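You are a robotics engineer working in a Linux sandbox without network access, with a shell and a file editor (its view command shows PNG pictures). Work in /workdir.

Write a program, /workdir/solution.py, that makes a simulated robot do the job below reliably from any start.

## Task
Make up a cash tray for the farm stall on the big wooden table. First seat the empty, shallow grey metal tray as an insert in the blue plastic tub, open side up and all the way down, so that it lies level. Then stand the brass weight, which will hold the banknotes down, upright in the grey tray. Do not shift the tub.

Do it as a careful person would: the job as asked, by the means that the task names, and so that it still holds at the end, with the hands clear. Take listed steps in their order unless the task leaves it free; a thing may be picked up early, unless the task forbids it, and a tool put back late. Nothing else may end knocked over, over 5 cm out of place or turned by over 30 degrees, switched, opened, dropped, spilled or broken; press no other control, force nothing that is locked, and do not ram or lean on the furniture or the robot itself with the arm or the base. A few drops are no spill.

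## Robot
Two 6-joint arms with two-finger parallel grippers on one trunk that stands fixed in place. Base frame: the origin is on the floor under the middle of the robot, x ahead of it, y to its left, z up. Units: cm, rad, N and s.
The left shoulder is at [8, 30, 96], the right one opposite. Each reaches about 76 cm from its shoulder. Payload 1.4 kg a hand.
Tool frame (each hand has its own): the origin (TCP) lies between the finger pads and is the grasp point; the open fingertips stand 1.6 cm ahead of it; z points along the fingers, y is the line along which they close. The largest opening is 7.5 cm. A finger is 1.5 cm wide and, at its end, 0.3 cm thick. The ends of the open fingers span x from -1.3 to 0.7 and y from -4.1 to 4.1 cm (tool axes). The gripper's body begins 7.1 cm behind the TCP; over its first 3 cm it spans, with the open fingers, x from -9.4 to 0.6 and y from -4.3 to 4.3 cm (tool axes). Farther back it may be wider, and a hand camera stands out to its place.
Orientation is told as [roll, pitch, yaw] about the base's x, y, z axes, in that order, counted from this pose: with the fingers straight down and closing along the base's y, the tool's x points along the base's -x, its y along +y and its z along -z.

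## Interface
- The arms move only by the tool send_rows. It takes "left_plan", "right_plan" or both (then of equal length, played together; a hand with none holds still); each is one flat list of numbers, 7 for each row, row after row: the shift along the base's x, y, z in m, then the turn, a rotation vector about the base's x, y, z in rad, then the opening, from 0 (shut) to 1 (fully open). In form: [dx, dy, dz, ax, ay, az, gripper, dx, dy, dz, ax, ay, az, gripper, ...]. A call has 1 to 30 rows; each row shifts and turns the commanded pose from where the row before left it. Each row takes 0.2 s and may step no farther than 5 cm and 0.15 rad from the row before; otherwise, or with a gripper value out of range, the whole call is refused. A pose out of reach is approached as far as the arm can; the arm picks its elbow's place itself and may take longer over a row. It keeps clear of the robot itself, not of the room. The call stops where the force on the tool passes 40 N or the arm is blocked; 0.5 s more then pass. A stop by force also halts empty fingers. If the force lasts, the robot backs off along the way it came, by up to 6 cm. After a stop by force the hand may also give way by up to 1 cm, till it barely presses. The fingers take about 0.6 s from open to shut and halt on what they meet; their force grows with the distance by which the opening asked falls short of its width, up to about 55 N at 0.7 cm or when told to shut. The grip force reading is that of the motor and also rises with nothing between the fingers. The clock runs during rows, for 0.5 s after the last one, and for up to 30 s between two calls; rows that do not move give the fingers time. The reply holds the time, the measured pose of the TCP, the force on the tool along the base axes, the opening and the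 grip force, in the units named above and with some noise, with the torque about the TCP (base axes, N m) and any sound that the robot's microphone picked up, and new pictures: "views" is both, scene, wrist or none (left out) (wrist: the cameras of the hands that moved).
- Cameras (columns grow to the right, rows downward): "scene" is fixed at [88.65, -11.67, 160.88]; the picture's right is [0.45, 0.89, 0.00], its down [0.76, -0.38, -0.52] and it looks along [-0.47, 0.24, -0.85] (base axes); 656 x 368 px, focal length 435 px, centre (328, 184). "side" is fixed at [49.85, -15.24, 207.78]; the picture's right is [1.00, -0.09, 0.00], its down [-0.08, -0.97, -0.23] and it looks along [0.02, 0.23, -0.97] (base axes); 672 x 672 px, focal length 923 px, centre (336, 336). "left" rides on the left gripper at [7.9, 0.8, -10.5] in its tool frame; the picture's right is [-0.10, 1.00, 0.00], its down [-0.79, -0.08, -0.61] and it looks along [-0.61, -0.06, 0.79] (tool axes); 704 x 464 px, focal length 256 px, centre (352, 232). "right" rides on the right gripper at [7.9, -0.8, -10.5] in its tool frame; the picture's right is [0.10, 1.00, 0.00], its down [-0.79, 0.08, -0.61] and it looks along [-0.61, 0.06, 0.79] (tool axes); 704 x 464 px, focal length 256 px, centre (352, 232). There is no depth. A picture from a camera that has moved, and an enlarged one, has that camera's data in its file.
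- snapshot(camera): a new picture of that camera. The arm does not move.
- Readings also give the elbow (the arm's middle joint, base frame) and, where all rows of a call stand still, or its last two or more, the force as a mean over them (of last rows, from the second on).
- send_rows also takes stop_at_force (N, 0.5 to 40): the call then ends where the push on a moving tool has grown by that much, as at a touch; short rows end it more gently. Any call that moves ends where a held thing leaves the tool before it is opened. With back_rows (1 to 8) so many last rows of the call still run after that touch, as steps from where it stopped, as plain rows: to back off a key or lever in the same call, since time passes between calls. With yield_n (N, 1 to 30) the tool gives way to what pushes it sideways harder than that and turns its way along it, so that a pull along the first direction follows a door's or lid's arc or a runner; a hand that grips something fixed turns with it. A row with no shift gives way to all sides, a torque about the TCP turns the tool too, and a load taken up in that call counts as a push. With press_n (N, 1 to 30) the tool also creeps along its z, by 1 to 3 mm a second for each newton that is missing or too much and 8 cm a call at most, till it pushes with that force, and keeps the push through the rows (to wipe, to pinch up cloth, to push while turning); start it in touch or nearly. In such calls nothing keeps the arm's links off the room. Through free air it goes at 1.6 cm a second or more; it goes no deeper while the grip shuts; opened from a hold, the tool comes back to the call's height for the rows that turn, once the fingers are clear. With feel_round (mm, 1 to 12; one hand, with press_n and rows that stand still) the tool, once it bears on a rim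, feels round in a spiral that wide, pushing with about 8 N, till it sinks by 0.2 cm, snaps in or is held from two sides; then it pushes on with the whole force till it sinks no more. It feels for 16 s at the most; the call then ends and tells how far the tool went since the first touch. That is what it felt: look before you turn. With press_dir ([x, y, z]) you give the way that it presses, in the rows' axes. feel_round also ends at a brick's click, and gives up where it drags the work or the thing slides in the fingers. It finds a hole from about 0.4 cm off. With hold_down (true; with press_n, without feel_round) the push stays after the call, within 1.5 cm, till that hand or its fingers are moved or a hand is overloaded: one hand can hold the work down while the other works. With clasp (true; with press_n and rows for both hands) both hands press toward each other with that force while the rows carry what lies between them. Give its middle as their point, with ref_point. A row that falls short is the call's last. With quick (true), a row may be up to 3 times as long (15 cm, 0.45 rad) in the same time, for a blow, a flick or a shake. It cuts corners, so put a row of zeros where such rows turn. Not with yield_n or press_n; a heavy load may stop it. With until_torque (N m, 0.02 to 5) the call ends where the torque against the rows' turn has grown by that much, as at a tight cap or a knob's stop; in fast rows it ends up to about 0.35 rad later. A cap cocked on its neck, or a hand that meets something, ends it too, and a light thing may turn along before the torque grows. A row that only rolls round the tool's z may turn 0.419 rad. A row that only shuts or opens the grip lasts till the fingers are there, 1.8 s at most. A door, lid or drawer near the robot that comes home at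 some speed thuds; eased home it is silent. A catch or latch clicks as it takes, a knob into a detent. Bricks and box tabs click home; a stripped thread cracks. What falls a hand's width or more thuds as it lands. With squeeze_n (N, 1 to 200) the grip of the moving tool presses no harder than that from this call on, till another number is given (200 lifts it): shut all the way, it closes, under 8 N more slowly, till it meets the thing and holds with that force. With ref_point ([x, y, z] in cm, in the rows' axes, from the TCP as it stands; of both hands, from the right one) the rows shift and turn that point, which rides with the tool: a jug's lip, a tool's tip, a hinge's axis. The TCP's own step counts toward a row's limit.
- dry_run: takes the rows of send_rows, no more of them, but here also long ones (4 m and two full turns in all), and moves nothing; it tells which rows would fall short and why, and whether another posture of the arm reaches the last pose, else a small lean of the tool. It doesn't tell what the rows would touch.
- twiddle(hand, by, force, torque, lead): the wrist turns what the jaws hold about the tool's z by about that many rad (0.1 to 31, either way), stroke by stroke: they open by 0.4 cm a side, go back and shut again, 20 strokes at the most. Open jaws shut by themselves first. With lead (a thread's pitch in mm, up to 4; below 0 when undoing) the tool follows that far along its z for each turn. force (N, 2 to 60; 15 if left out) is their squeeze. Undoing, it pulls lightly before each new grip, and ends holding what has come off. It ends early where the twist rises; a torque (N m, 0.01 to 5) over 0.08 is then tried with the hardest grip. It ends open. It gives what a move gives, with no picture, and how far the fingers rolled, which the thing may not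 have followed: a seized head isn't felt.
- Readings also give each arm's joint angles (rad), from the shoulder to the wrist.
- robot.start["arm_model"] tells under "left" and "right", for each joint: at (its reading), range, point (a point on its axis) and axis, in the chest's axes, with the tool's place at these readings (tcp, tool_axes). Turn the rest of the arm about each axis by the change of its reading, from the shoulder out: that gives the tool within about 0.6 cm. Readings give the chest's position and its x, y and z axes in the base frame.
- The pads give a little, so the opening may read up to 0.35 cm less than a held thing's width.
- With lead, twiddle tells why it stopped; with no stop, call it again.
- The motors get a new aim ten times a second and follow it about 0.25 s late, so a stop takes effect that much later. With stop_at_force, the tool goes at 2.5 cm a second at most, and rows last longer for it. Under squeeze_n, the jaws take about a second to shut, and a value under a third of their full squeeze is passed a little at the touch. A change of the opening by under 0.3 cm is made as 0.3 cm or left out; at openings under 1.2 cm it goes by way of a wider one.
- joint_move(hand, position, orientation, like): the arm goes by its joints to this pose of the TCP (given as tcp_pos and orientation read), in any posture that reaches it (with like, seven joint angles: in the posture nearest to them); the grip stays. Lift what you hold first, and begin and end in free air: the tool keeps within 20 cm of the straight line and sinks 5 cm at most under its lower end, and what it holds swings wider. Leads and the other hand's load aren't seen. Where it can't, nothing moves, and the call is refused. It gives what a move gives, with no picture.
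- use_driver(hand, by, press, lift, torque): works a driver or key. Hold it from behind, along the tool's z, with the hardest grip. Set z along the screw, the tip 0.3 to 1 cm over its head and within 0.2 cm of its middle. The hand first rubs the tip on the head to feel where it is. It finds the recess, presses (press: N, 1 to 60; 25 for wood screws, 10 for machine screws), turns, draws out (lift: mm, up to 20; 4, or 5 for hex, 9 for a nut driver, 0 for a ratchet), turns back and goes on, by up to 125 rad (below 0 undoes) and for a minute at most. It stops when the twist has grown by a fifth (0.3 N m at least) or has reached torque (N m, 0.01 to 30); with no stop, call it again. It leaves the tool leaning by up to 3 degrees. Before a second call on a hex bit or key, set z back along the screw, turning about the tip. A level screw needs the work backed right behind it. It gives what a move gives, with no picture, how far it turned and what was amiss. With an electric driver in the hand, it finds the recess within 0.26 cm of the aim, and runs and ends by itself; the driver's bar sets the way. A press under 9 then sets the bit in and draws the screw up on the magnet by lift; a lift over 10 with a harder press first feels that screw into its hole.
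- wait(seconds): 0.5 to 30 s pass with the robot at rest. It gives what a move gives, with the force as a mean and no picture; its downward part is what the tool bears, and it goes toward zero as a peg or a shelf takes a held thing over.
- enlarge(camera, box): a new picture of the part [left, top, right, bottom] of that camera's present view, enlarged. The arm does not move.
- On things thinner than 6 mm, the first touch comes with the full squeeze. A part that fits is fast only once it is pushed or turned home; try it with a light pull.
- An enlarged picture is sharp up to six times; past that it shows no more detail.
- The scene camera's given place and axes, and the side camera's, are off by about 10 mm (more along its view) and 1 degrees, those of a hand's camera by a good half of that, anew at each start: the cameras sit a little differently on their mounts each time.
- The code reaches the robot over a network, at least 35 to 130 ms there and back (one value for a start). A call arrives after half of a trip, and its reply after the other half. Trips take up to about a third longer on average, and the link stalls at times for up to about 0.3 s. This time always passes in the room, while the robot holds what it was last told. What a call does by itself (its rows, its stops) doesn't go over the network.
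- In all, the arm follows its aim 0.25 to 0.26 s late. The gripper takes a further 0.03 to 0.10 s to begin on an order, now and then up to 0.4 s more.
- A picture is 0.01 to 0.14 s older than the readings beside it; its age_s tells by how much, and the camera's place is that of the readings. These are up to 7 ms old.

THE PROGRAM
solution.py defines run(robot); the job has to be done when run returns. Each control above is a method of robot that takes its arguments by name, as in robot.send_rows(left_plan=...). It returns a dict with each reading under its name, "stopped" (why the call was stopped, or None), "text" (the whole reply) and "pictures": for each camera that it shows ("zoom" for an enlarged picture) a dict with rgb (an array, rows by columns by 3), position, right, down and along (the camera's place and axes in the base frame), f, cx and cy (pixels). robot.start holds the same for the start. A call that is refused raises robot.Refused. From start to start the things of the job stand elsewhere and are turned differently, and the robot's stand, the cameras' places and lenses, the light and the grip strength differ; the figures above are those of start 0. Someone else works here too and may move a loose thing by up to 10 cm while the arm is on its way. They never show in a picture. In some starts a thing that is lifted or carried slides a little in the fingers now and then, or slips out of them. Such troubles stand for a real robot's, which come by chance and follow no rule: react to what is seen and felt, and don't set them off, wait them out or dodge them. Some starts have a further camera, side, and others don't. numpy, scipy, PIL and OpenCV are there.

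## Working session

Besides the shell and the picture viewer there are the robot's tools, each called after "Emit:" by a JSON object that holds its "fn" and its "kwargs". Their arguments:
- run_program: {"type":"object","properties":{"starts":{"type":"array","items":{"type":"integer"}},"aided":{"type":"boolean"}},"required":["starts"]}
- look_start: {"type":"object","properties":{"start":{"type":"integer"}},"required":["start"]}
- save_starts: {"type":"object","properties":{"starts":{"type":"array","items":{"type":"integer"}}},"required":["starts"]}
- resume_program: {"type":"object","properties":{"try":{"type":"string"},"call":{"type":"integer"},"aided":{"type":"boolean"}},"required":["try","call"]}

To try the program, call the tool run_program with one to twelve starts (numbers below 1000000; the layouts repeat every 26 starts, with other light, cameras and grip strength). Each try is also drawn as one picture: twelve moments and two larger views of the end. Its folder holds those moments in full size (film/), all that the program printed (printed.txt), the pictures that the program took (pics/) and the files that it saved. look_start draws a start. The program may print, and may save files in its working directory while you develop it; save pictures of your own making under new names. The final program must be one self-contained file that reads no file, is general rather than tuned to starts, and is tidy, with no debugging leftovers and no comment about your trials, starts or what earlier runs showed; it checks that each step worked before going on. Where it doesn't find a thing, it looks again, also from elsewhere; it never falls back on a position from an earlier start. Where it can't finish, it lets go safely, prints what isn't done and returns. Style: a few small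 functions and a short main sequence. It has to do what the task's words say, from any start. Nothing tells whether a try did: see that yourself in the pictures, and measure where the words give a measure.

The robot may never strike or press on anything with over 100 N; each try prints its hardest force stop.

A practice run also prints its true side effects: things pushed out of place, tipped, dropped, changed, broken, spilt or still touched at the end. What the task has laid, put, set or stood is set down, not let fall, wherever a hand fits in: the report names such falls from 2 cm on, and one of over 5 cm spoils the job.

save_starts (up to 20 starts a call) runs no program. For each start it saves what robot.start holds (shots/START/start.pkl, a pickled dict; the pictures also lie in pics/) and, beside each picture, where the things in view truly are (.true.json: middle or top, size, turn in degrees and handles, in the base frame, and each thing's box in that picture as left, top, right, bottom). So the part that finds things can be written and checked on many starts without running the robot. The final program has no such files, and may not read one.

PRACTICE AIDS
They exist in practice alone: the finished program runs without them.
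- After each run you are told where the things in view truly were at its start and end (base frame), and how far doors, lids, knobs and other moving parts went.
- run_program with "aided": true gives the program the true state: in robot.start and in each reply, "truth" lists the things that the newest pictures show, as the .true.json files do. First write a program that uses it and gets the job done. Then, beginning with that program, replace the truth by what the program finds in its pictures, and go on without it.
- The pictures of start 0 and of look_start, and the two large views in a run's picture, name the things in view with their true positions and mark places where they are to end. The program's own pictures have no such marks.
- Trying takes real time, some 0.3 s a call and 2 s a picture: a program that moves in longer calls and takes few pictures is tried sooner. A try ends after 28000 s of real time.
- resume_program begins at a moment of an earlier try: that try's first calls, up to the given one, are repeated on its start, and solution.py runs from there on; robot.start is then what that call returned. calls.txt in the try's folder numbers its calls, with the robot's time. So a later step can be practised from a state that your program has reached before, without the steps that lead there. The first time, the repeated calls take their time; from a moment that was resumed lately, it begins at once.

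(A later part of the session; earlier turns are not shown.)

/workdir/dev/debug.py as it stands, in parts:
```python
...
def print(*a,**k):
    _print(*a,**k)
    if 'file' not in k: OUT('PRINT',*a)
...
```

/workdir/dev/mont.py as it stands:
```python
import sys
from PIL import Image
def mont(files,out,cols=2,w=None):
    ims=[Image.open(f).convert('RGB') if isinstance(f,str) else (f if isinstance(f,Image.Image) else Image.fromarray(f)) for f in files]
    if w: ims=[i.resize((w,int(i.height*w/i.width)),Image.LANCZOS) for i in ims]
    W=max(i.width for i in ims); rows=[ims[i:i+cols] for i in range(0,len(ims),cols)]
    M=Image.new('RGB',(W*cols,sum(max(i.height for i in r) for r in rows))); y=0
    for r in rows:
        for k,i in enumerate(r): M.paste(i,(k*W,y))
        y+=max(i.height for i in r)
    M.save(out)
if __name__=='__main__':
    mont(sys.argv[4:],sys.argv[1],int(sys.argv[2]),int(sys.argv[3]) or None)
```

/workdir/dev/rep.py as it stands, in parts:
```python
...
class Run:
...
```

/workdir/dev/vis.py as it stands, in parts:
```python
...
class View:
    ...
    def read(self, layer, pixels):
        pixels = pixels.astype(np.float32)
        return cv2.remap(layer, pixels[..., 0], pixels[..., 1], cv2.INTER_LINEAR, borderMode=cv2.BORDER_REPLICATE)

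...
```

```bash
cd /workdir; cat dev/debug.py; cat dev/sum.sh; sed -n 120,200p runs/024_start114/out.txt | cut -c1-200 | grep -v '^      ' | head -60
```

```text
# ================================================================ practice wrapper
import pickle, time, copy, traceback
_F=open('out.txt','w')
def OUT(*a): print(*a,file=_F,flush=True)
_NAMES={'tray':('nut catch tray',1.0,90),'weight':('500 gram weight',2.95,0),'tub':('blue tray',0.4,0)}
_LOG=[]; _LOOKS=[]; _TRUE={}; _CLOCK=[0]
def _pack(r):
    r=dict(r)
    if r.get('pictures'): r['pictures']={k:dict(p,rgb=cv2.imencode('.png',np.ascontiguousarray(p['rgb']))[1]) for k,p in r['pictures'].items()}
    return r
class _Rec:
    def __init__(s,robot): s.robot=robot; s.start=robot.start; s.Refused=robot.Refused; s.note(s.start)
    def note(s,r):
        for t in r.get('truth') or []: _TRUE[t['name']]=t
        if 'clock' in r: _CLOCK[0]=r['clock']
    def __getattr__(s,k):
        def f(**kw):
            r=getattr(s.robot,k)(**kw); _LOG.append((k,kw,_pack(r))); s.note(r)
            if r.get('stopped'): OUT('   STOPPED',r['stopped'])
            return r
        return f
def _v(x,n=2): return '['+' '.join(f'{v:.{n}f}' for v in x)+']'
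def _g(a,b):
    g=gap(a,b); return _v(g[:3])+_v(g[3:]/DEG,1)
def _th(t):
    s=f'{t.name} {_v(t.pose[:3,3])} yaw {np.degrees(np.arctan2(t.pose[1,0],t.pose[0,0])):.1f} tilt {np.degrees(np.arccos(min(1,t.pose[2,2]))):.1f}'
    k,h,dy=_NAMES[t.name]
    if k in _TRUE:
        T=_TRUE[k]; c=np.array(T.get('centre',T.get('top')))
        s+=f" | err {_v(t.pose[:3,3]+h*t.pose[:3,2]-c)} yaw {(np.degrees(np.arctan2(t.pose[1,0],t.pose[0,0]))-T['yaw']-dy+90)%180-90:.1f} T tilt {T.get('tilt')}"
    return s
def _state(w):
    return dict(things={n:dict(pose=t.pose,sigma=t.sigma,grasp=t.grasp) for n,t in w.things.items()},cams={n:c.pose for n,c in w.cameras.items()},
        arms=[{k:(v.name if k=='held' and v else v) for k,v in a.__dict__.items() if k!='robot'} for a in w.arms])
_last={}
_refine=refine
def refine(views,things,*a):
    s=_refine(views,things,*a); _last.update(views=views,things=things,support=s,poses={t:t.pose for t in things}); return s
def _overlay(name):
    ims=[]
    pics=[p for k,kw,r in _LOG[-8:] for p in (r.get('pictures') or {}).values()][-len(_last['views']):]
    for v,p in zip(_last['views'],pics):
        im=cv2.imdecode(p['rgb'],1).copy()
        if im.shape[:2]!=v.free.shape: continue
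        im[v.free==0]=im[v.free==0]//3*2
        for t in _last['things']:
            keep=t.pose; t.pose=_last['poses'][t]; pts=outline(v,t,_last['things'])[0]
            if len(pts):
                for q in v.project(apply(t.pose,pts))[0]: cv2.circle(im,(int(q[0]*4),int(q[1]*4)),5,(255,0,255) if t.name!='tub' else (255,255,0),-1,cv2.LINE_AA,2)
            t.pose=keep
        ims.append(cv2.resize(im,(im.shape[1]*464//im.shape[0],464),interpolation=cv2.INTER_AREA))
    if ims: cv2.imwrite(name,np.hstack(ims)[...,::-1],[cv2.IMWRITE_JPEG_QUALITY,88])
def _sure():
    return ' '.join(f"{t.name}:"+'/'.join(f"{sureness(_last['support'],t,[v])[0]:.2f}" for v in _last['views'])+f"={sureness(_last['support'],t,_last['views'])[0]:.2f}" for t in _last['things'])
_look=World.look
def _look2(w,arm,name,*a,**k):
    n=len(_LOOKS); _LOOKS.append((len(_LOG),_state(w),arm.name,name,a,k)); before=arm.pose; t0=time.process_time()
    try: return _look(w,arm,name,*a,**k)
    finally:
        OUT(f' LOOK {n} call {len(_LOG)} t={_CLOCK[0]} cpu {time.process_time()-t0:.1f} {arm.name} {_sure()} hand+{_g(arm.pose,before)} w={arm.width}')
        for t in _last['things']:
            if t.name==name or t.name==GOES_IN.get(name): OUT('     ',_th(t))
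        if arm.held: OUT('      grasp',_g(np.linalg.inv(arm.held.grasp),_last.get('take',np.eye(4))))
        _overlay(f'look{n:02d}.jpg')
World.look=_look2
_survey=World.survey
def _survey2(w,arm,y):
    r=_survey(w,arm,y); OUT(f' SURVEY {arm.name} {y} mount {_g(arm.mount,arm.given_mount)} hand {_g(arm.pose,arm.read)} {_sure()}'); _overlay(f'survey_{arm.name}_{len(_LOG)}.jpg'); return r
World.survey=_survey2
_find=World.find
def _find2(w,name,v):
    _find(w,name,v); OUT('FIND call',len(_LOG),_th(w.things[name]))
World.find=_find2
_exa=World.examine
def _exa2(w,name):
    t0=time.process_time(); _exa(w,name); t=w.things[name]; OUT('EXAMINE call',len(_LOG),_th(t),'axis',_v(t.pose[:3,2]),f'cpu {time.process_time()-t0:.1f}')
World.examine=_exa2
_cal=World.calibrate
def _cal2(w):
    _cal(w); OUT('CAL',_sure())
    for t in w.things.values(): OUT('     ',_th(t))
World.calibrate=_cal2
_move=Arm.move
def _move2(a,pose,*x,**k):
    n=len(_LOG); _move(a,pose,*x,**k)
    OUT(f'   move {a.name} z={pose[2,3]:.1f} calls {len(_LOG)-n} err {_g(a.pose,pose)} lead {_g(a.aim,a.read)} m {a.margin(a.aim):.1f}')
Arm.move=_move2
_grip=Arm.grip
def _grip2(a,o,*x):
    p=a.pose; _grip(a,o,*x); OUT(f'   grip {o} -> {a.width} drift {_g(a.pose,p)} at z={a.pose[2,3]:.2f}')
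Arm.grip=_grip2
_plan=plan_move
def plan_move(w,name):
    t0=time.process_time(); p=_plan(w,name); _last['take']=p.take if not w.busy else _last.get('take')
    a=p.arm; d=lambda T:f"r={a.polar(T)[1]:.1f} yaw,lean,tilt={_v(a.polar(T)[3:]/DEG,0)} m={a.margin(a.as_read(T)):.1f}"
    rest=w.things[GOES_IN[name]].pose@p.rest
    OUT(f'PLAN {name} call {len(_LOG)} {a.name} tcp {_v(p.take[:3,3],1)} {d(w.things[name].pose@p.take)} -> rest {_v(p.rest[:3,3],1)} tip {np.degrees(np.arccos(min(1,p.rest[2,2]))):.0f} cpu {time.process_time()-t0:.1f}'+(' '+d(rest@p.take) if w.busy else ''))
    return p
_ps=plan_slide
def plan_slide(w,home):
    p=_ps(w,home); T=w.things['tub'].pose@p.take; a=p.arm
    OUT(f"PLAN tub call {len(_LOG)} {a.name} by {_g(home,w.things['tub'].pose)} tcp {_v(p.take[:3,3],1)} r={a.polar(T)[1]:.1f} yaw,lean,tilt={_v(a.polar(T)[3:]/DEG,0)} m={a.margin(a.as_read(T)):.1f}"); return p
_print=print
def print(*a,**k):
    _print(*a,**k)
    if 'file' not in k: OUT('PRINT',*a)
_run=run
def run(robot):
    try: _run(_Rec(robot))
    except Exception: OUT(traceback.format_exc()); raise
    finally:
        OUT('END clock',_CLOCK[0],'calls',len(_LOG)); pickle.dump((_pack(robot.start),_LOG,_LOOKS),open('log.pkl','wb'))
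for d in "$@"; do echo "== $d"; grep -E "PLAN|PRINT|grip|Trace|Error|END" $d/out.txt | cut -c1-150; done
   move left z=86.0 calls 1 err [0.07 0.02 0.12][0.2 -0.0 0.4] lead [0.51 -0.29 -0.27][-0.1 -1.3 -0.1] m 10.0
 LOOK 17 call 164 t=180.5 cpu 2.4 left tub:0.87/0.71/0.70=0.78 tray:0.60/0.64/0.64=0.64 weight:0.65/0.71/0.21=0.69 hand+[-0.03 0.04 -0.08][0.0 -0.0 -0.1] w=0.26
   move left z=84.2 calls 3 err [0.12 -0.04 0.12][-0.1 -0.3 0.0] lead [0.68 -0.53 -0.00][0.4 -1.7 -0.3] m 9.7
 LOOK 18 call 170 t=186.0 cpu 2.4 left tub:0.86/0.71/0.69=0.78 tray:0.74/0.74/0.60=0.74 weight:0.64/0.72/0.00=0.71 hand+[0.07 0.18 0.09][0.3 -0.0 0.0] w=0.26
   move left z=83.1 calls 3 err [0.05 -0.21 -0.00][-0.4 -0.1 -0.3] lead [0.16 -0.28 -0.19][0.5 -0.5 -0.1] m 10.7
   grip 0.9 -> 0.91 drift [0.00 0.00 0.00][-0.0 0.0 0.1] at z=83.01
   move left z=84.5 calls 2 err [0.17 -0.05 0.44][-0.0 -0.5 -0.1] lead [0.19 -0.24 0.53][-0.0 -0.6 0.2] m 10.2
   move left z=90.5 calls 1 err [0.15 -0.07 -0.11][-0.1 -0.1 -0.2] lead [0.04 -0.17 0.64][0.1 -0.5 0.3] m 8.2
 LOOK 19 call 181 t=198.4 cpu 2.2 left tub:0.87/0.67/0.79=0.81 tray:0.81/0.65/0.74=0.77 weight:0.65/0.68/0.45=0.67 hand+[-0.02 -0.09 -0.20][-0.4 -0.1 0.3] w=0.91
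PRINT the tray is in the tub
PLAN weight call 181 right tcp [0.0 0.0 2.4] r=52.0 yaw,lean,tilt=[35 50 -0] m=12.5 -> rest [-1.5 0.0 0.3] tip 0 cpu 0.2
   move left z=91.0 calls 1 err [-0.10 -0.02 0.03][0.0 0.1 -0.0] lead [0.13 -0.18 0.60][0.1 -0.5 0.4] m 7.9
   move left z=100.0 calls 2 err [-0.31 -0.12 -0.14][-0.2 0.6 0.3] lead [-0.23 -0.35 -0.57][-0.1 0.4 0.6] m 9.1
   move right z=91.0 calls 1 err [-0.35 -0.35 0.17][-0.0 0.1 -0.8] lead [0.05 0.38 -0.28][0.4 0.0 0.9] m 10.5
   move right z=89.9 calls 2 err [0.23 0.06 0.19][0.2 -0.8 0.2] lead [-0.06 0.49 -0.35][0.5 0.2 0.9] m 10.5
 LOOK 20 call 190 t=213.1 cpu 1.9 right tub:0.87/0.88/0.71=0.81 tray:0.79/0.64/0.58=0.74 weight:0.65/0.76/0.71=0.75 hand+[0.19 -0.31 0.20][-2.7 -1.4 -0.3] w=7.49
   move right z=86.9 calls 3 err [-0.06 0.02 -0.20][0.3 0.2 0.1] lead [-0.03 0.07 -0.32][0.1 0.7 -0.0] m 11.5
 LOOK 21 call 196 t=218.6 cpu 1.9 right tub:0.87/0.88/0.70=0.82 tray:0.80/0.63/0.00=0.77 weight:0.63/0.75/0.73=0.75 hand+[-0.19 -0.02 -0.02][0.1 -0.1 0.4] w=7.49
   move right z=82.4 calls 2 err [-0.01 -0.06 0.00][-0.1 0.1 -0.2] lead [-0.09 0.22 -0.63][0.2 0.8 0.3] m 12.2
 LOOK 22 call 201 t=223.7 cpu 1.6 right tub:0.87/0.88/0.70=0.85 tray:0.78/0.59/0.00=0.74 weight:0.66/0.76/0.71=0.76 hand+[-0.12 -0.13 -0.23][-0.2 0.1 0.1] w=7.49
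   move right z=82.4 calls 1 err [-0.04 -0.00 -0.16][-0.3 0.2 -0.2] lead [0.02 0.24 -0.30][0.4 0.4 0.4] m 12.0
   grip 0 -> 4.24 drift [-0.01 -0.01 0.01][0.1 0.1 0.0] at z=82.25
   move right z=83.2 calls 6 err [-0.37 -0.18 -0.43][-0.6 1.1 -0.5] lead [2.38 1.40 4.27][3.6 -7.1 1.4] m 11.4
   move right z=85.7 calls 3 err [0.10 0.07 0.24][0.2 -0.2 -0.1] lead [1.67 1.15 3.84][3.3 -5.8 2.0] m 10.9
 LOOK 23 call 215 t=237.4 cpu 1.9 right tub:0.87/0.87/0.63=0.79 tray:0.80/0.60/0.00=0.75 weight:0.63/0.63/0.68=0.75 hand+[-0.19 -0.19 -0.33][-0.3 0.8 0.5] w=4.24
   move right z=90.2 calls 3 err [0.06 0.07 0.34][0.2 -0.4 0.0] lead [1.22 0.97 3.33][2.8 -5.4 1.4] m 10.0
 LOOK 24 call 221 t=243.1 cpu 2.0 right tub:0.88/0.87/0.65=0.76 tray:0.80/0.63/0.28=0.67 weight:0.63/0.39/0.67=0.70 hand+[0.05 0.01 0.10][0.1 -0.2 -0.1] w=4.21
PLAN weight call 221 right tcp [0.0 -0.0 2.3] r=52.0 yaw,lean,tilt=[35 50 -0] m=10.3 -> rest [-1.5 -0.0 0.3] tip 0 cpu 0.1 r=63.1 yaw,lean,tilt=[-15 50 0] m=5.2
   move right z=90.3 calls 3 err [0.14 0.13 -0.08][-0.3 -0.1 -0.1] lead [1.36 1.47 3.84][4.8 -5.7 0.2] m 3.5
 LOOK 25 call 227 t=250.1 cpu 2.9 right tub:0.85/0.71/0.75=0.79 tray:0.75/0.64/0.65=0.70 weight:0.66/0.00/0.65=0.68 hand+[-0.36 0.26 -0.35][2.2 -0.3 0.2] w=4.21
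   move right z=88.3 calls 3 err [0.17 -0.04 0.03][-0.2 0.1 -0.1] lead [1.76 1.40 3.97][4.4 -6.3 0.3] m 3.0
 LOOK 26 call 233 t=256.3 cpu 2.7 right tub:0.86/0.71/0.72=0.79 tray:0.76/0.66/0.70=0.73 weight:0.61/0.00/0.64=0.67 hand+[-0.04 0.17 -0.10][0.3 0.2 0.1] w=4.21
   move right z=85.8 calls 3 err [-0.05 -0.01 -0.45][-0.3 0.0 0.1] lead [1.96 1.27 4.09][4.5 -6.2 0.1] m 3.9
 LOOK 27 call 239 t=262.4 cpu 2.1 right tub:0.85/0.71/0.72=0.78 tray:0.76/0.66/0.00=0.73 weight:0.66/0.00/0.47=0.60 hand+[0.01 -0.00 -0.01][0.2 -0.5 0.0] w=4.21
   move right z=84.0 calls 2 err [-0.14 -0.07 0.06][-0.1 -0.0 0.0] lead [2.00 1.41 3.21][4.5 -5.6 -0.0] m 3.9
 LOOK 28 call 244 t=266.9 cpu 1.9 right tub:0.85/0.70/0.67=0.78 tray:0.76/0.61/0.00=0.70 weight:0.72/0.00/0.00=0.72 hand+[0.08 -0.04 -0.04][0.1 0.1 0.1] w=4.21
   move right z=83.2 calls 1 err [-0.04 -0.10 -0.10][-0.2 0.4 0.0] lead [2.06 1.52 3.38][4.8 -6.0 -0.2] m 3.9
   grip 5.8 -> 5.8 drift [0.01 -0.08 -0.03][-0.2 0.1 -0.1] at z=82.93
   move right z=84.5 calls 2 err [0.07 -0.01 0.12][0.0 0.1 -0.2] lead [0.40 0.50 1.24][1.3 -1.3 0.4] m 3.9
   move right z=90.5 calls 1 err [0.25 0.15 -0.25][0.2 -0.0 -0.1] lead [0.15 0.35 1.49][1.1 -1.2 0.5] m 2.6
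 LOOK 29 call 253 t=277.4 cpu 2.4 right tub:0.86/0.71/0.79=0.80 tray:0.74/0.63/0.52=0.65 weight:0.66/0.52/0.70=0.71 hand+[-0.03 -0.01 0.05][0.1 -0.1 0.1] w=5.8
PRINT the weight is in the tray
   move right z=91.0 calls 1 err [0.02 0.09 0.11][0.1 0.0 -0.0] lead [0.14 0.27 1.39][1.0 -1.2 0.4] m 2.4
   move right z=100.0 calls 2 err [-0.36 0.12 -0.05][0.3 0.7 0.0] lead [0.16 0.53 0.03][0.4 -0.8 0.4] m 8.6
END clock 287.8 calls 256
```

```bash
cd /workdir/dev; cat rep.py | head -60; python3 - <<'E'
import sys
sys.argv=['x']
from rep import *
r=Run('../runs/024_start114')
print({k:v for k,v in r.start['arm_model']['left'].items() if k in('range','at')})
for i,(k,kw,rep) in enumerate(r.log):
    if 55<=i<92 and k=='send_rows':
        print(i,rep['left_joint angles'],rep['left_tcp_pos'],rep['left_orientation'],rep['left_force'],rep['left_wrist_torque'])
        if i in(67,68,69): print(rep['text'][:900])
E
```

```text
from data import *
def unpack(r):
    r=dict(r)
    if r.get('pictures'): r['pictures']={k:dict(p,rgb=cv2.imdecode(p['rgb'],1)) for k,p in r['pictures'].items()}
    return r
class Run:
        st,s.log,s.looks=pickle.load(open(path+'/log.pkl','rb')); s.start=unpack(st); s.i=0
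    def __getattr__(s,k):
        if k not in('snapshot','enlarge'): raise AttributeError(k)
        def f(**kw):
            while s.log[s.i][0]!=k or s.log[s.i][1]['camera']!=kw['camera']: s.i+=1
            s.i+=1; return unpack(s.log[s.i-1][2])
        return f
    def world(s,n,cams=('scene','side')):
        s.i,st,arm,name,a,k=s.looks[n]; w=World(s)
        const=lambda nm,g,held:HELD[nm] if held else RESTING if g[2]<0.1 else LOOSE
        for nm,d in st['things'].items():
            t=w.things[nm]=Belief(d['pose'],const(nm,d['sigma'],nm in[x['held'] for x in st['arms']]),nm); t.grasp=d['grasp']
        w.cameras={nm:Belief(p,FIRM) for nm,p in st['cams'].items() if nm in cams}
        for A,d in zip(w.arms,st['arms']):
            A.__dict__.update({k:v for k,v in d.items() if k!='sigma'}); A.seen_at=d.get('seen_at',raised(A.read,30)); A.held=w.things.get(d['held'])
        return w,w.arms[arm=='right'],name
    def hand(s,n):
        i,st,arm,*_=s.looks[n]
        while s.log[i][1].get('camera')!=arm: i+=1
        r=unpack(s.log[i][2]); return r['pictures'][arm],r.get('truth')
{'at': [-0.79727, 0.0644, 0.0, 1.65702, 1.42017, 1.58301, -0.80163], 'range': [[-2.58309, 3.01942], [-1.53589, 2.05949], [0.0, 0.0], [0.03491, 3.05433], [-1.53589, 1.53589], [0.03491, 3.10669], [-2.05949, 2.05949]]}
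55 [0.12, 0.639, 0.0, 1.258, 0.827, 1.398, -0.569] [54.89, 23.58, 91.41] [0.096, -0.441, -0.747] [-3.7, -1.3, -3.8] [-0.11, -0.05, 0.01]
56 [0.12, 0.639, 0.0, 1.257, 0.827, 1.403, -0.567] [54.9, 23.65, 91.46] [0.099, -0.438, -0.745] [6.0, 0.3, -0.7] [-0.12, 0.07, -0.02]
57 [0.12, 0.637, 0.0, 1.26, 0.827, 1.401, -0.565] [54.83, 23.64, 91.47] [0.096, -0.438, -0.742] [6.3, -0.8, -0.8] [-0.08, 0.03, -0.01]
61 [0.496, 0.824, 0.0, 0.906, 0.995, 1.368, -0.653] [52.38, 4.07, 92.39] [0.11, -0.449, -1.216] [2.1, -1.4, -0.8] [-0.09, 0.06, 0.01]
62 [0.504, 0.848, 0.0, 0.902, 1.0, 1.368, -0.658] [52.04, 3.73, 91.27] [0.094, -0.429, -1.223] [-9.9, 4.6, -4.1] [-0.11, 0.06, 0.04]
63 [0.503, 0.86, 0.0, 0.881, 1.009, 1.367, -0.66] [52.3, 3.72, 91.25] [0.096, -0.429, -1.223] [-12.4, 6.3, -4.6] [-0.13, 0.02, 0.03]
67 [0.559, 1.056, 0.0, 0.464, 1.258, 1.447, -0.654] [52.56, 1.68, 92.36] [0.134, -0.36, -1.26] [-5.9, 4.5, -2.1] [-0.15, 0.02, -0.03]
clock: 76.6
left_tcp_pos: [52.56, 1.68, 92.36]
left_orientation: [0.134, -0.36, -1.26]
left_force: [-5.9, 4.5, -2.1]
left_wrist_torque: [-0.15, 0.02, -0.03]
left_opening: 0.23
left_finger_force: 59.1
left_joint angles: [0.559, 1.056, 0.0, 0.464, 1.258, 1.447, -0.654]
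left_elbow: [27.2, 16.78, 109.0]
right_tcp_pos: [24.26, -47.53, 99.46]
right_orientation: [0.016, -0.302, -0.574]
right_force: [0.9, -1.1, 0.6]
right_wrist_torque: [-0.03, 0.02, -0.06]
right_opening: 7.49
right_finger_force: 0.1
right_joint angles: [-0.782, -0.176, 0.0, 1.918, 1.108, 1.494, -0.197]
right_elbow: [4.1, -28.1, 122.01]
left joints allow a turn about the tool's z of: [1.396, 0.0]
chest position: [0.01, -0.01, 96.0]
chest axes: [[1.0, 0.0, 0.0], [0.0, 1.0, 0.0], [0.0, 0.0, 1.0]]
68 [0.56, 1.107, 0.0, 0.367, 1.222, 1.457, -0.641] [54.37, 0.49, 92.76] [0.194, -0.419, -1.269] [0.4, 1.0, -2.6] [-0.56, -0.67, -0.11]
clock: 77.4
left_tcp_pos: [54.37, 0.49, 92.76]
left_orientation: [0.194, -0.419, -1.269]
left_force: [0.4, 1.0, -2.6]
left_wrist_torque: [-0.56, -0.67, -0.11]
left_opening: 0.23
left_finger_force: 59.0
left_joint angles: [0.56, 1.107, 0.0, 0.367, 1.222, 1.457, -0.641]
left_elbow: [27.71, 16.41, 107.79]
right_tcp_pos: [24.26, -47.53, 99.46]
right_orientation: [0.016, -0.302, -0.574]
right_force: [0.8, -0.2, 1.1]
right_wrist_torque: [-0.04, 0.0, -0.05]
right_opening: 7.49
right_finger_force: 0.0
right_joint angles: [-0.78, -0.176, 0.0, 1.918, 1.108, 1.494, -0.197]
right_elbow: [4.1, -28.1, 122.01]
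left joints allow a turn about the tool's z of: [1.396, 0.0]
chest position: [0.01, -0.01, 96.0]
chest axes: [[1.0, 0.0, -0.0001], [0.0, 1.0, 0.0], [0.0001, 0.0, 1.0]]
69 [0.562, 1.107, 0.0, 0.468, 1.216, 1.457, -0.637] [53.03, 1.25, 89.73] [0.127, -0.346, -1.243] [-20.8, 13.1, -12.5] [-0.96, -1.26, 0.02]
clock: 78.5
left_tcp_pos: [53.03, 1.25, 89.73]
left_orientation: [0.127, -0.346, -1.243]
left_force: [-20.8, 13.1, -12.5]
left_wrist_torque: [-0.96, -1.26, 0.02]
left_opening: 0.23
left_finger_force: 59.1
left_joint angles: [0.562, 1.107, 0.0, 0.468, 1.216, 1.457, -0.637]
left_elbow: [27.71, 16.41, 107.79]
right_tcp_pos: [24.26, -47.53, 99.45]
right_orientation: [0.016, -0.302, -0.574]
right_force: [0.9, 0.6, 0.3]
right_wrist_torque: [-0.01, -0.02, -0.06]
right_opening: 7.49
right_finger_force: 0.2
right_joint angles: [-0.78, -0.176, 0.0, 1.918, 1.108, 1.494, -0.197]
right_elbow: [4.1, -28.1, 122.01]
left joints allow a turn about the tool's z of: [1.396, -0.175]
chest position: [-0.0, -0.01, 96.0]
chest axes: [[1.0, 0.0, 0.0001], [0.0, 1.0, 0.0], [-0.0001, 0.0, 1.0]]
73 [0.56, 1.028, 0.0, 0.531, 1.278, 1.454, -0.637] [51.22, 2.42, 91.71] [0.094, -0.312, -1.231] [11.8, -7.1, 1.4] [-0.08, 0.16, 0.0]
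74 [0.562, 0.976, 0.0, 0.564, 1.246, 1.466, -0.637] [51.53, 2.29, 93.64] [0.138, -0.345, -1.243] [10.3, -6.3, 1.5] [-0.05, 0.16, -0.03]
75 [0.546, 0.977, 0.0, 0.562, 1.173, 1.422, -0.642] [53.16, 1.49, 94.06] [0.157, -0.428, -1.255] [5.0, -3.7, 0.8] [-0.02, 0.11, 0.02]
79 [0.541, 0.988, 0.0, 0.567, 1.194, 1.419, -0.641] [52.73, 1.99, 93.18] [0.127, -0.401, -1.239] [0.2, 0.2, -1.3] [-0.05, 0.08, 0.0]
80 [0.548, 1.004, 0.0, 0.548, 1.274, 1.457, -0.649] [51.5, 3.1, 92.56] [0.108, -0.317, -1.234] [-7.9, 5.6, -4.1] [-0.13, 0.01, 0.04]
81 [0.557, 1.023, 0.0, 0.527, 1.281, 1.478, -0.648] [51.5, 2.93, 92.12] [0.118, -0.3, -1.237] [7.0, -3.5, 0.5] [-0.12, 0.08, -0.02]
85 [0.559, 1.018, 0.0, 0.543, 1.29, 1.478, -0.648] [51.09, 3.16, 91.91] [0.106, -0.286, -1.234] [10.6, -5.6, 0.1] [-0.1, 0.07, -0.06]
86 [0.555, 1.0, 0.0, 0.545, 1.276, 1.473, -0.648] [51.5, 3.03, 92.79] [0.124, -0.313, -1.239] [-5.0, 3.2, -4.6] [-0.12, -0.09, 0.0]
87 [0.557, 0.984, 0.0, 0.586, 1.286, 1.475, -0.648] [50.62, 3.5, 92.38] [0.1, -0.283, -1.232] [11.0, -7.0, 1.4] [-0.02, 0.15, -0.02]
88 [0.243, 0.853, 0.0, 0.833, 1.164, 1.559, -0.494] [55.14, 19.79, 92.4] [0.133, -0.263, -0.756] [12.8, -3.1, 2.2] [-0.13, 0.14, -0.06]
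89 [0.208, 0.848, 0.0, 0.827, 1.166, 1.55, -0.497] [55.46, 21.34, 92.7] [0.127, -0.272, -0.726] [-9.9, 1.7, -6.1] [-0.09, -0.01, 0.03]
90 [0.209, 0.848, 0.0, 0.808, 1.176, 1.545, -0.501] [55.62, 21.2, 93.21] [0.129, -0.283, -0.733] [-1.9, -0.2, -1.3] [-0.07, 0.02, -0.02]
91 [0.209, 0.874, 0.0, 1.108, 0.883, 1.543, -0.513] [55.31, 21.3, 84.46] [0.115, -0.255, -0.74] [3.6, -1.5, 2.8] [-0.02, 0.29, 0.03]
```

```bash
cd /workdir; python3 dev/mont.py m.png 1 1500 runs/024_start114/look04.jpg runs/024_start114/look05.jpg runs/024_start114/look06.jpg runs/024_start114/look07.jpg
```

```text
(no output)
```

View /workdir/m.png

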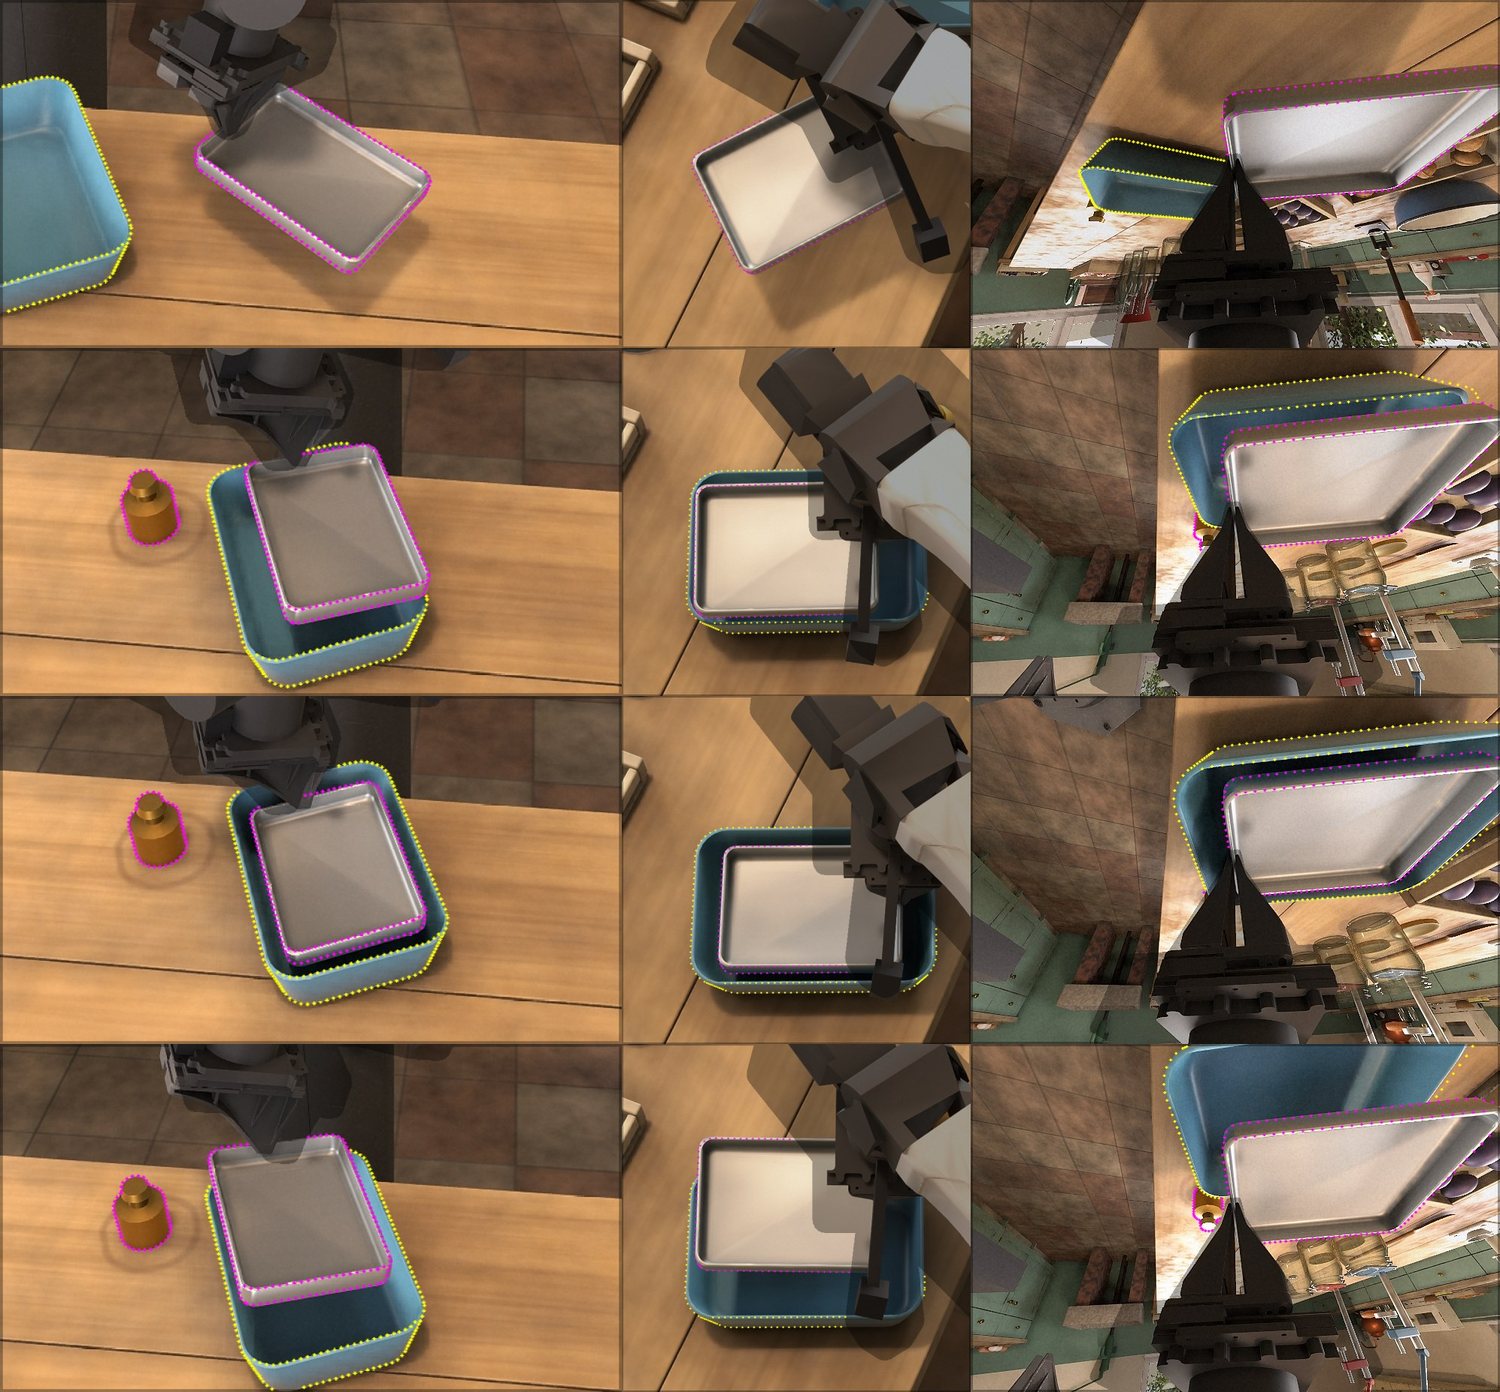

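```bash
cd /workdir; cat > dev/merr.py <<'E'
import re,sys,glob,numpy as np
rows=[]
for d in sorted(glob.glob('runs/0[12][0-9]_*')):
    if int(d[5:8])<15: continue
    try: L=open(d+'/out.txt').read().splitlines()
    except: continue
    for l in L:
        m=re.match(r'\s+move (\w+) z=([\d.]+) calls (\d+) err \[(.*?)\]\[(.*?)\] lead \[(.*?)\]\[(.*?)\] m ([-\d.]+)',l)
        if m and int(m[3])>=2:
            e=np.array(m[4].split(),float); rows.append((float(m[8]),np.linalg.norm(e),e[2],d,float(m[2]),l))
M=np.array([r[:3] for r in rows])
for a,b in [(-9,0.6),(0.6,1),(1,1.5),(1.5,2),(2,3),(3,4),(4,6),(6,30)]:
    s=(M[:,0]>=a)&(M[:,0]<b)
    if s.any(): print(a,b,s.sum(),np.percentile(M[s,1],[50,90,100]).round(2),'minz',M[s,2].min())
for r in rows:
    if r[0]<1.5: print(r[3],r[5][:150])
E
python3 dev/merr.py | cut -c1-190 | head -90
```

```text
-9 0.6 11 [0.55 1.57 2.42] minz -2.2
0.6 1 4 [0.49 0.88 0.96] minz -0.94
1 1.5 10 [0.24 0.69 0.87] minz -0.54
1.5 2 9 [0.15 0.2  0.29] minz -0.16
2 3 75 [0.17 0.59 0.87] minz -0.79
3 4 186 [0.18 0.55 1.15] minz -1.08
4 6 522 [0.18 0.51 2.32] minz -0.8
6 30 1101 [0.16 0.38 2.37] minz -0.87
runs/015_start63    move left z=89.9 calls 3 err [0.07 -0.03 -0.00][0.0 0.1 0.1] lead [0.37 -0.52 0.91][-1.4 -1.6 0.3] m 0.4
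runs/015_start63    move left z=88.0 calls 3 err [0.08 -0.17 0.11][-0.0 -0.4 -0.3] lead [0.47 -0.53 3.02][-3.0 -3.1 1.0] m 1.2
runs/022_start106    move left z=88.1 calls 2 err [0.13 -0.02 0.20][0.1 -0.7 -0.1] lead [0.22 -0.10 0.75][0.3 -1.0 -0.2] m 1.4
runs/022_start106    move left z=89.9 calls 3 err [0.06 -0.02 0.29][-0.0 -0.3 0.0] lead [0.55 0.15 0.44][0.4 -2.0 0.7] m 0.3
runs/022_start82    move left z=90.5 calls 3 err [-0.03 0.05 -0.23][0.1 0.1 0.1] lead [1.41 -1.03 5.90][-4.5 -6.9 -0.0] m 1.1
runs/022_start84    move left z=90.5 calls 2 err [-0.01 -0.08 0.16][-0.2 -0.1 -0.2] lead [0.55 -0.37 0.33][-0.3 -0.8 0.6] m 1.1
runs/023_start104    move right z=90.1 calls 2 err [-0.41 -0.09 -1.16][0.1 0.4 0.1] lead [0.47 -0.30 0.96][-0.2 -0.6 0.4] m 0.4
runs/023_start104    move right z=87.1 calls 3 err [-0.03 -0.03 -0.27][-0.2 0.3 0.1] lead [0.31 -0.28 -0.64][0.0 0.5 0.2] m 0.5
runs/023_start104    move right z=82.6 calls 2 err [0.05 -0.03 -0.04][0.1 -0.0 -0.1] lead [0.20 -0.18 -0.77][-0.2 0.5 0.3] m 1.2
runs/023_start104    move right z=82.6 calls 3 err [0.03 -0.03 -0.22][-0.1 -0.1 -0.0] lead [0.14 0.09 -0.02][0.3 0.7 0.5] m 1.2
runs/023_start104    move right z=83.4 calls 6 err [-0.26 -0.05 -0.66][-0.2 0.8 0.1] lead [2.31 0.63 4.61][2.3 -6.7 0.4] m 0.9
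runs/023_start104    move right z=85.9 calls 3 err [0.02 0.01 -0.02][-0.0 0.3 0.1] lead [2.48 0.72 5.62][2.9 -8.7 0.1] m 0.4
runs/023_start104    move right z=82.5 calls 3 err [0.01 -0.07 -0.11][-0.1 0.0 -0.1] lead [2.41 0.74 4.16][2.4 -7.2 0.1] m 0.9
runs/023_start104    move right z=83.7 calls 2 err [-0.18 0.01 -0.37][-0.0 0.7 -0.1] lead [0.49 0.00 1.48][0.3 -1.1 0.1] m 1.1
runs/023_start104    move right z=90.1 calls 2 err [0.06 0.15 -0.47][0.7 -1.3 0.6] lead [0.24 -0.31 -0.31][-0.5 0.5 0.3] m 0.2
runs/023_start104    move right z=87.1 calls 3 err [-0.11 -0.15 -0.94][-0.3 0.6 0.1] lead [0.32 -0.04 0.84][0.3 -0.5 -0.2] m 0.7
runs/023_start104    move right z=82.6 calls 3 err [0.05 0.09 -0.26][0.2 -0.3 -0.2] lead [-0.01 -0.22 -0.38][-0.5 0.8 0.4] m 1.3
runs/023_start104    move right z=83.4 calls 6 err [-0.37 -0.16 -0.54][-0.3 1.5 0.2] lead [2.46 0.98 4.82][2.8 -8.0 0.5] m 1.2
runs/023_start104    move right z=85.9 calls 3 err [-0.07 -0.02 -0.25][-0.2 0.5 -0.1] lead [2.45 0.69 6.81][3.0 -9.2 0.1] m 0.8
runs/023_start104    move right z=90.2 calls 3 err [-0.59 -0.17 0.96][0.3 -0.5 0.3] lead [2.11 0.49 5.64][2.7 -8.4 0.1] m 0.2
runs/024_start114    move left z=90.9 calls 3 err [0.80 -0.63 -2.20][-0.7 -0.8 0.0] lead [-3.54 2.51 1.29][5.5 6.5 0.4] m 0.4
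runs/024_start114    move left z=90.9 calls 3 err [0.03 -0.03 0.55][-4.1 -2.4 -0.3] lead [-2.53 2.26 2.83][3.8 3.5 0.3] m 0.2
runs/024_start114    move left z=91.0 calls 3 err [-1.29 0.79 -0.41][0.4 -0.0 -0.3] lead [-2.95 2.33 2.57][4.8 4.1 0.7] m 0.4
runs/024_start114    move left z=91.4 calls 3 err [-0.80 0.49 -0.22][0.5 1.1 0.1] lead [-2.48 1.97 3.43][3.8 2.7 0.5] m 0.4
runs/024_start114    move left z=91.1 calls 3 err [0.09 -0.09 0.86][-0.3 -1.2 0.4] lead [-2.71 2.43 2.16][2.1 6.2 0.2] m 1.3
```

```bash
cd /workdir; grep -E "PLAN|PRINT|grip|EXAM|END" runs/024_start109/out.txt | cut -c1-190; cat dev/tplan.py
```

```text
PLAN tray call 32 left tcp [7.3 0.0 2.2] r=52.2 yaw,lean,tilt=[1 20 -0] m=6.4 -> rest [-0.7 -0.0 0.4] tip 0 cpu 0.2
   grip 0 -> 0.2 drift [-0.13 -0.02 -0.20][-0.0 0.3 0.2] at z=82.00
PRINT the tray slipped out of the fingers; looking again
   grip 2.0 -> 2.01 drift [0.15 0.03 0.14][0.0 -0.3 -0.1] at z=82.61
EXAMINE call 61 tray [58.10 38.29 80.00] yaw 107.2 tilt 0.0 | err [-0.10 -0.21 0.00] yaw -0.8 T tilt 0 axis [0.00 0.00 1.00] cpu 1.3
PLAN tray call 61 left tcp [7.3 0.0 2.2] r=52.2 yaw,lean,tilt=[0 20 0] m=6.2 -> rest [-0.7 0.0 0.4] tip 0 cpu 0.2
   grip 0 -> 0.0 drift [0.11 0.09 0.06][0.1 -0.3 -0.3] at z=82.32
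PRINT the fingers missed the tray; looking again
   grip 2.0 -> 2.01 drift [-0.04 -0.05 -0.02][-0.0 0.1 0.1] at z=82.30
EXAMINE call 93 tray [58.11 38.29 80.00] yaw 107.2 tilt 0.0 | err [-0.09 -0.21 0.00] yaw -0.8 T tilt 0 axis [0.00 0.00 1.00] cpu 1.4
PLAN tray call 93 left tcp [-7.3 0.0 2.2] r=54.3 yaw,lean,tilt=[16 30 0] m=8.3 -> rest [0.7 0.0 0.4] tip 0 cpu 0.2
   grip 0 -> 0.2 drift [-0.16 -0.02 -0.24][-0.1 0.4 -0.0] at z=81.94
PLAN tray call 124 left tcp [-7.4 0.2 1.9] r=54.5 yaw,lean,tilt=[17 31 2] m=5.4 -> rest [0.7 0.0 0.4] tip 0 cpu 0.1 r=55.7 yaw,lean,tilt=[22 30 3] m=5.6
   grip 0.9 -> 0.82 drift [0.02 0.05 -0.01][-0.0 0.1 -0.0] at z=82.42
PRINT the tray is in the tub
PLAN weight call 157 right tcp [0.0 0.0 2.4] r=45.0 yaw,lean,tilt=[48 45 0] m=15.7 -> rest [0.0 0.0 0.3] tip 0 cpu 0.3
   grip 0 -> 4.22 drift [0.04 0.01 -0.02][-0.1 -0.3 -0.1] at z=82.08
PLAN weight call 193 right tcp [-0.0 -0.1 2.0] r=45.0 yaw,lean,tilt=[48 45 0] m=13.6 -> rest [-1.5 0.0 0.3] tip 0 cpu 0.2 r=59.3 yaw,lean,tilt=[-30 45 0] m=4.9
   grip 5.8 -> 5.84 drift [-0.03 0.05 0.03][0.0 0.0 0.0] at z=82.68
PRINT the weight is in the tray
END clock 230.6 calls 226
from data import *
def desc(w,name,plan):
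    t=w.things[name]; tool=t.pose@plan.take; p=plan.arm.polar(tool)
    return f"{plan.arm.name} r={p[1]:.1f} yaw={np.degrees(p[3]):.0f} lean={np.degrees(p[4]):.0f} m={plan.arm.margin(tool):.1f}"
def room(w,name,tool):
    t=w.things[name]
    return min(distance_to(o,apply(tool,hand_skin(opening_at(w,name,t.pose)))).min() for o in w.things.values() if o is not t)
def sim(w,name):
    out=[]
    for hop in range(4):
        t0=time.time()
        try: plan=plan_move(w,name)
        except Trouble as e: out.append('FAIL'); break
        t=w.things[name]; arm=plan.arm; d=desc(w,name,plan); r0=room(w,name,t.pose@plan.take)
        t.grasp=np.linalg.inv(plan.take); arm.held=t; t1=time.time()
        try: p2=plan_move(w,name)
        except Trouble as e: out.append('FAIL2'); arm.held=None; break
        arm.held=None
        t.pose=w.things[GOES_IN[name]].pose@p2.rest; d2=desc(w,name,plan)
        r1=room(w,name,t.pose@plan.take)
        t.pose=frame(t.pose[:3,3],turn(np.arctan2(t.pose[1,0],t.pose[0,0])*UP)); w.level(name)
        out.append(f"{d} room={r0:.1f} -> {d2} room={r1:.1f} at {t.pose[:2,3].round()} tcp {plan.take[:3,3].round(1)} ({t1-t0:.1f}s,{time.time()-t1:.1f}s)")
        if w.in_place(name): break
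    else: out.append('FAIL3')
    return out
core.Arm.park=lambda s:None
def world(s):
    r=Fake(s); w=World(r); w.take_stock(); w.calibrate(); return r,w
if __name__=='__main__':
  for s in range(13):
    r,w=world(s)
    print(s,{n:(gap(t.pose,r.truth[n])[:2].round(1).tolist()) for n,t in w.things.items()})
    for name in('tray','weight'):
        for l in sim(w,name): print('   ',name,l)
```

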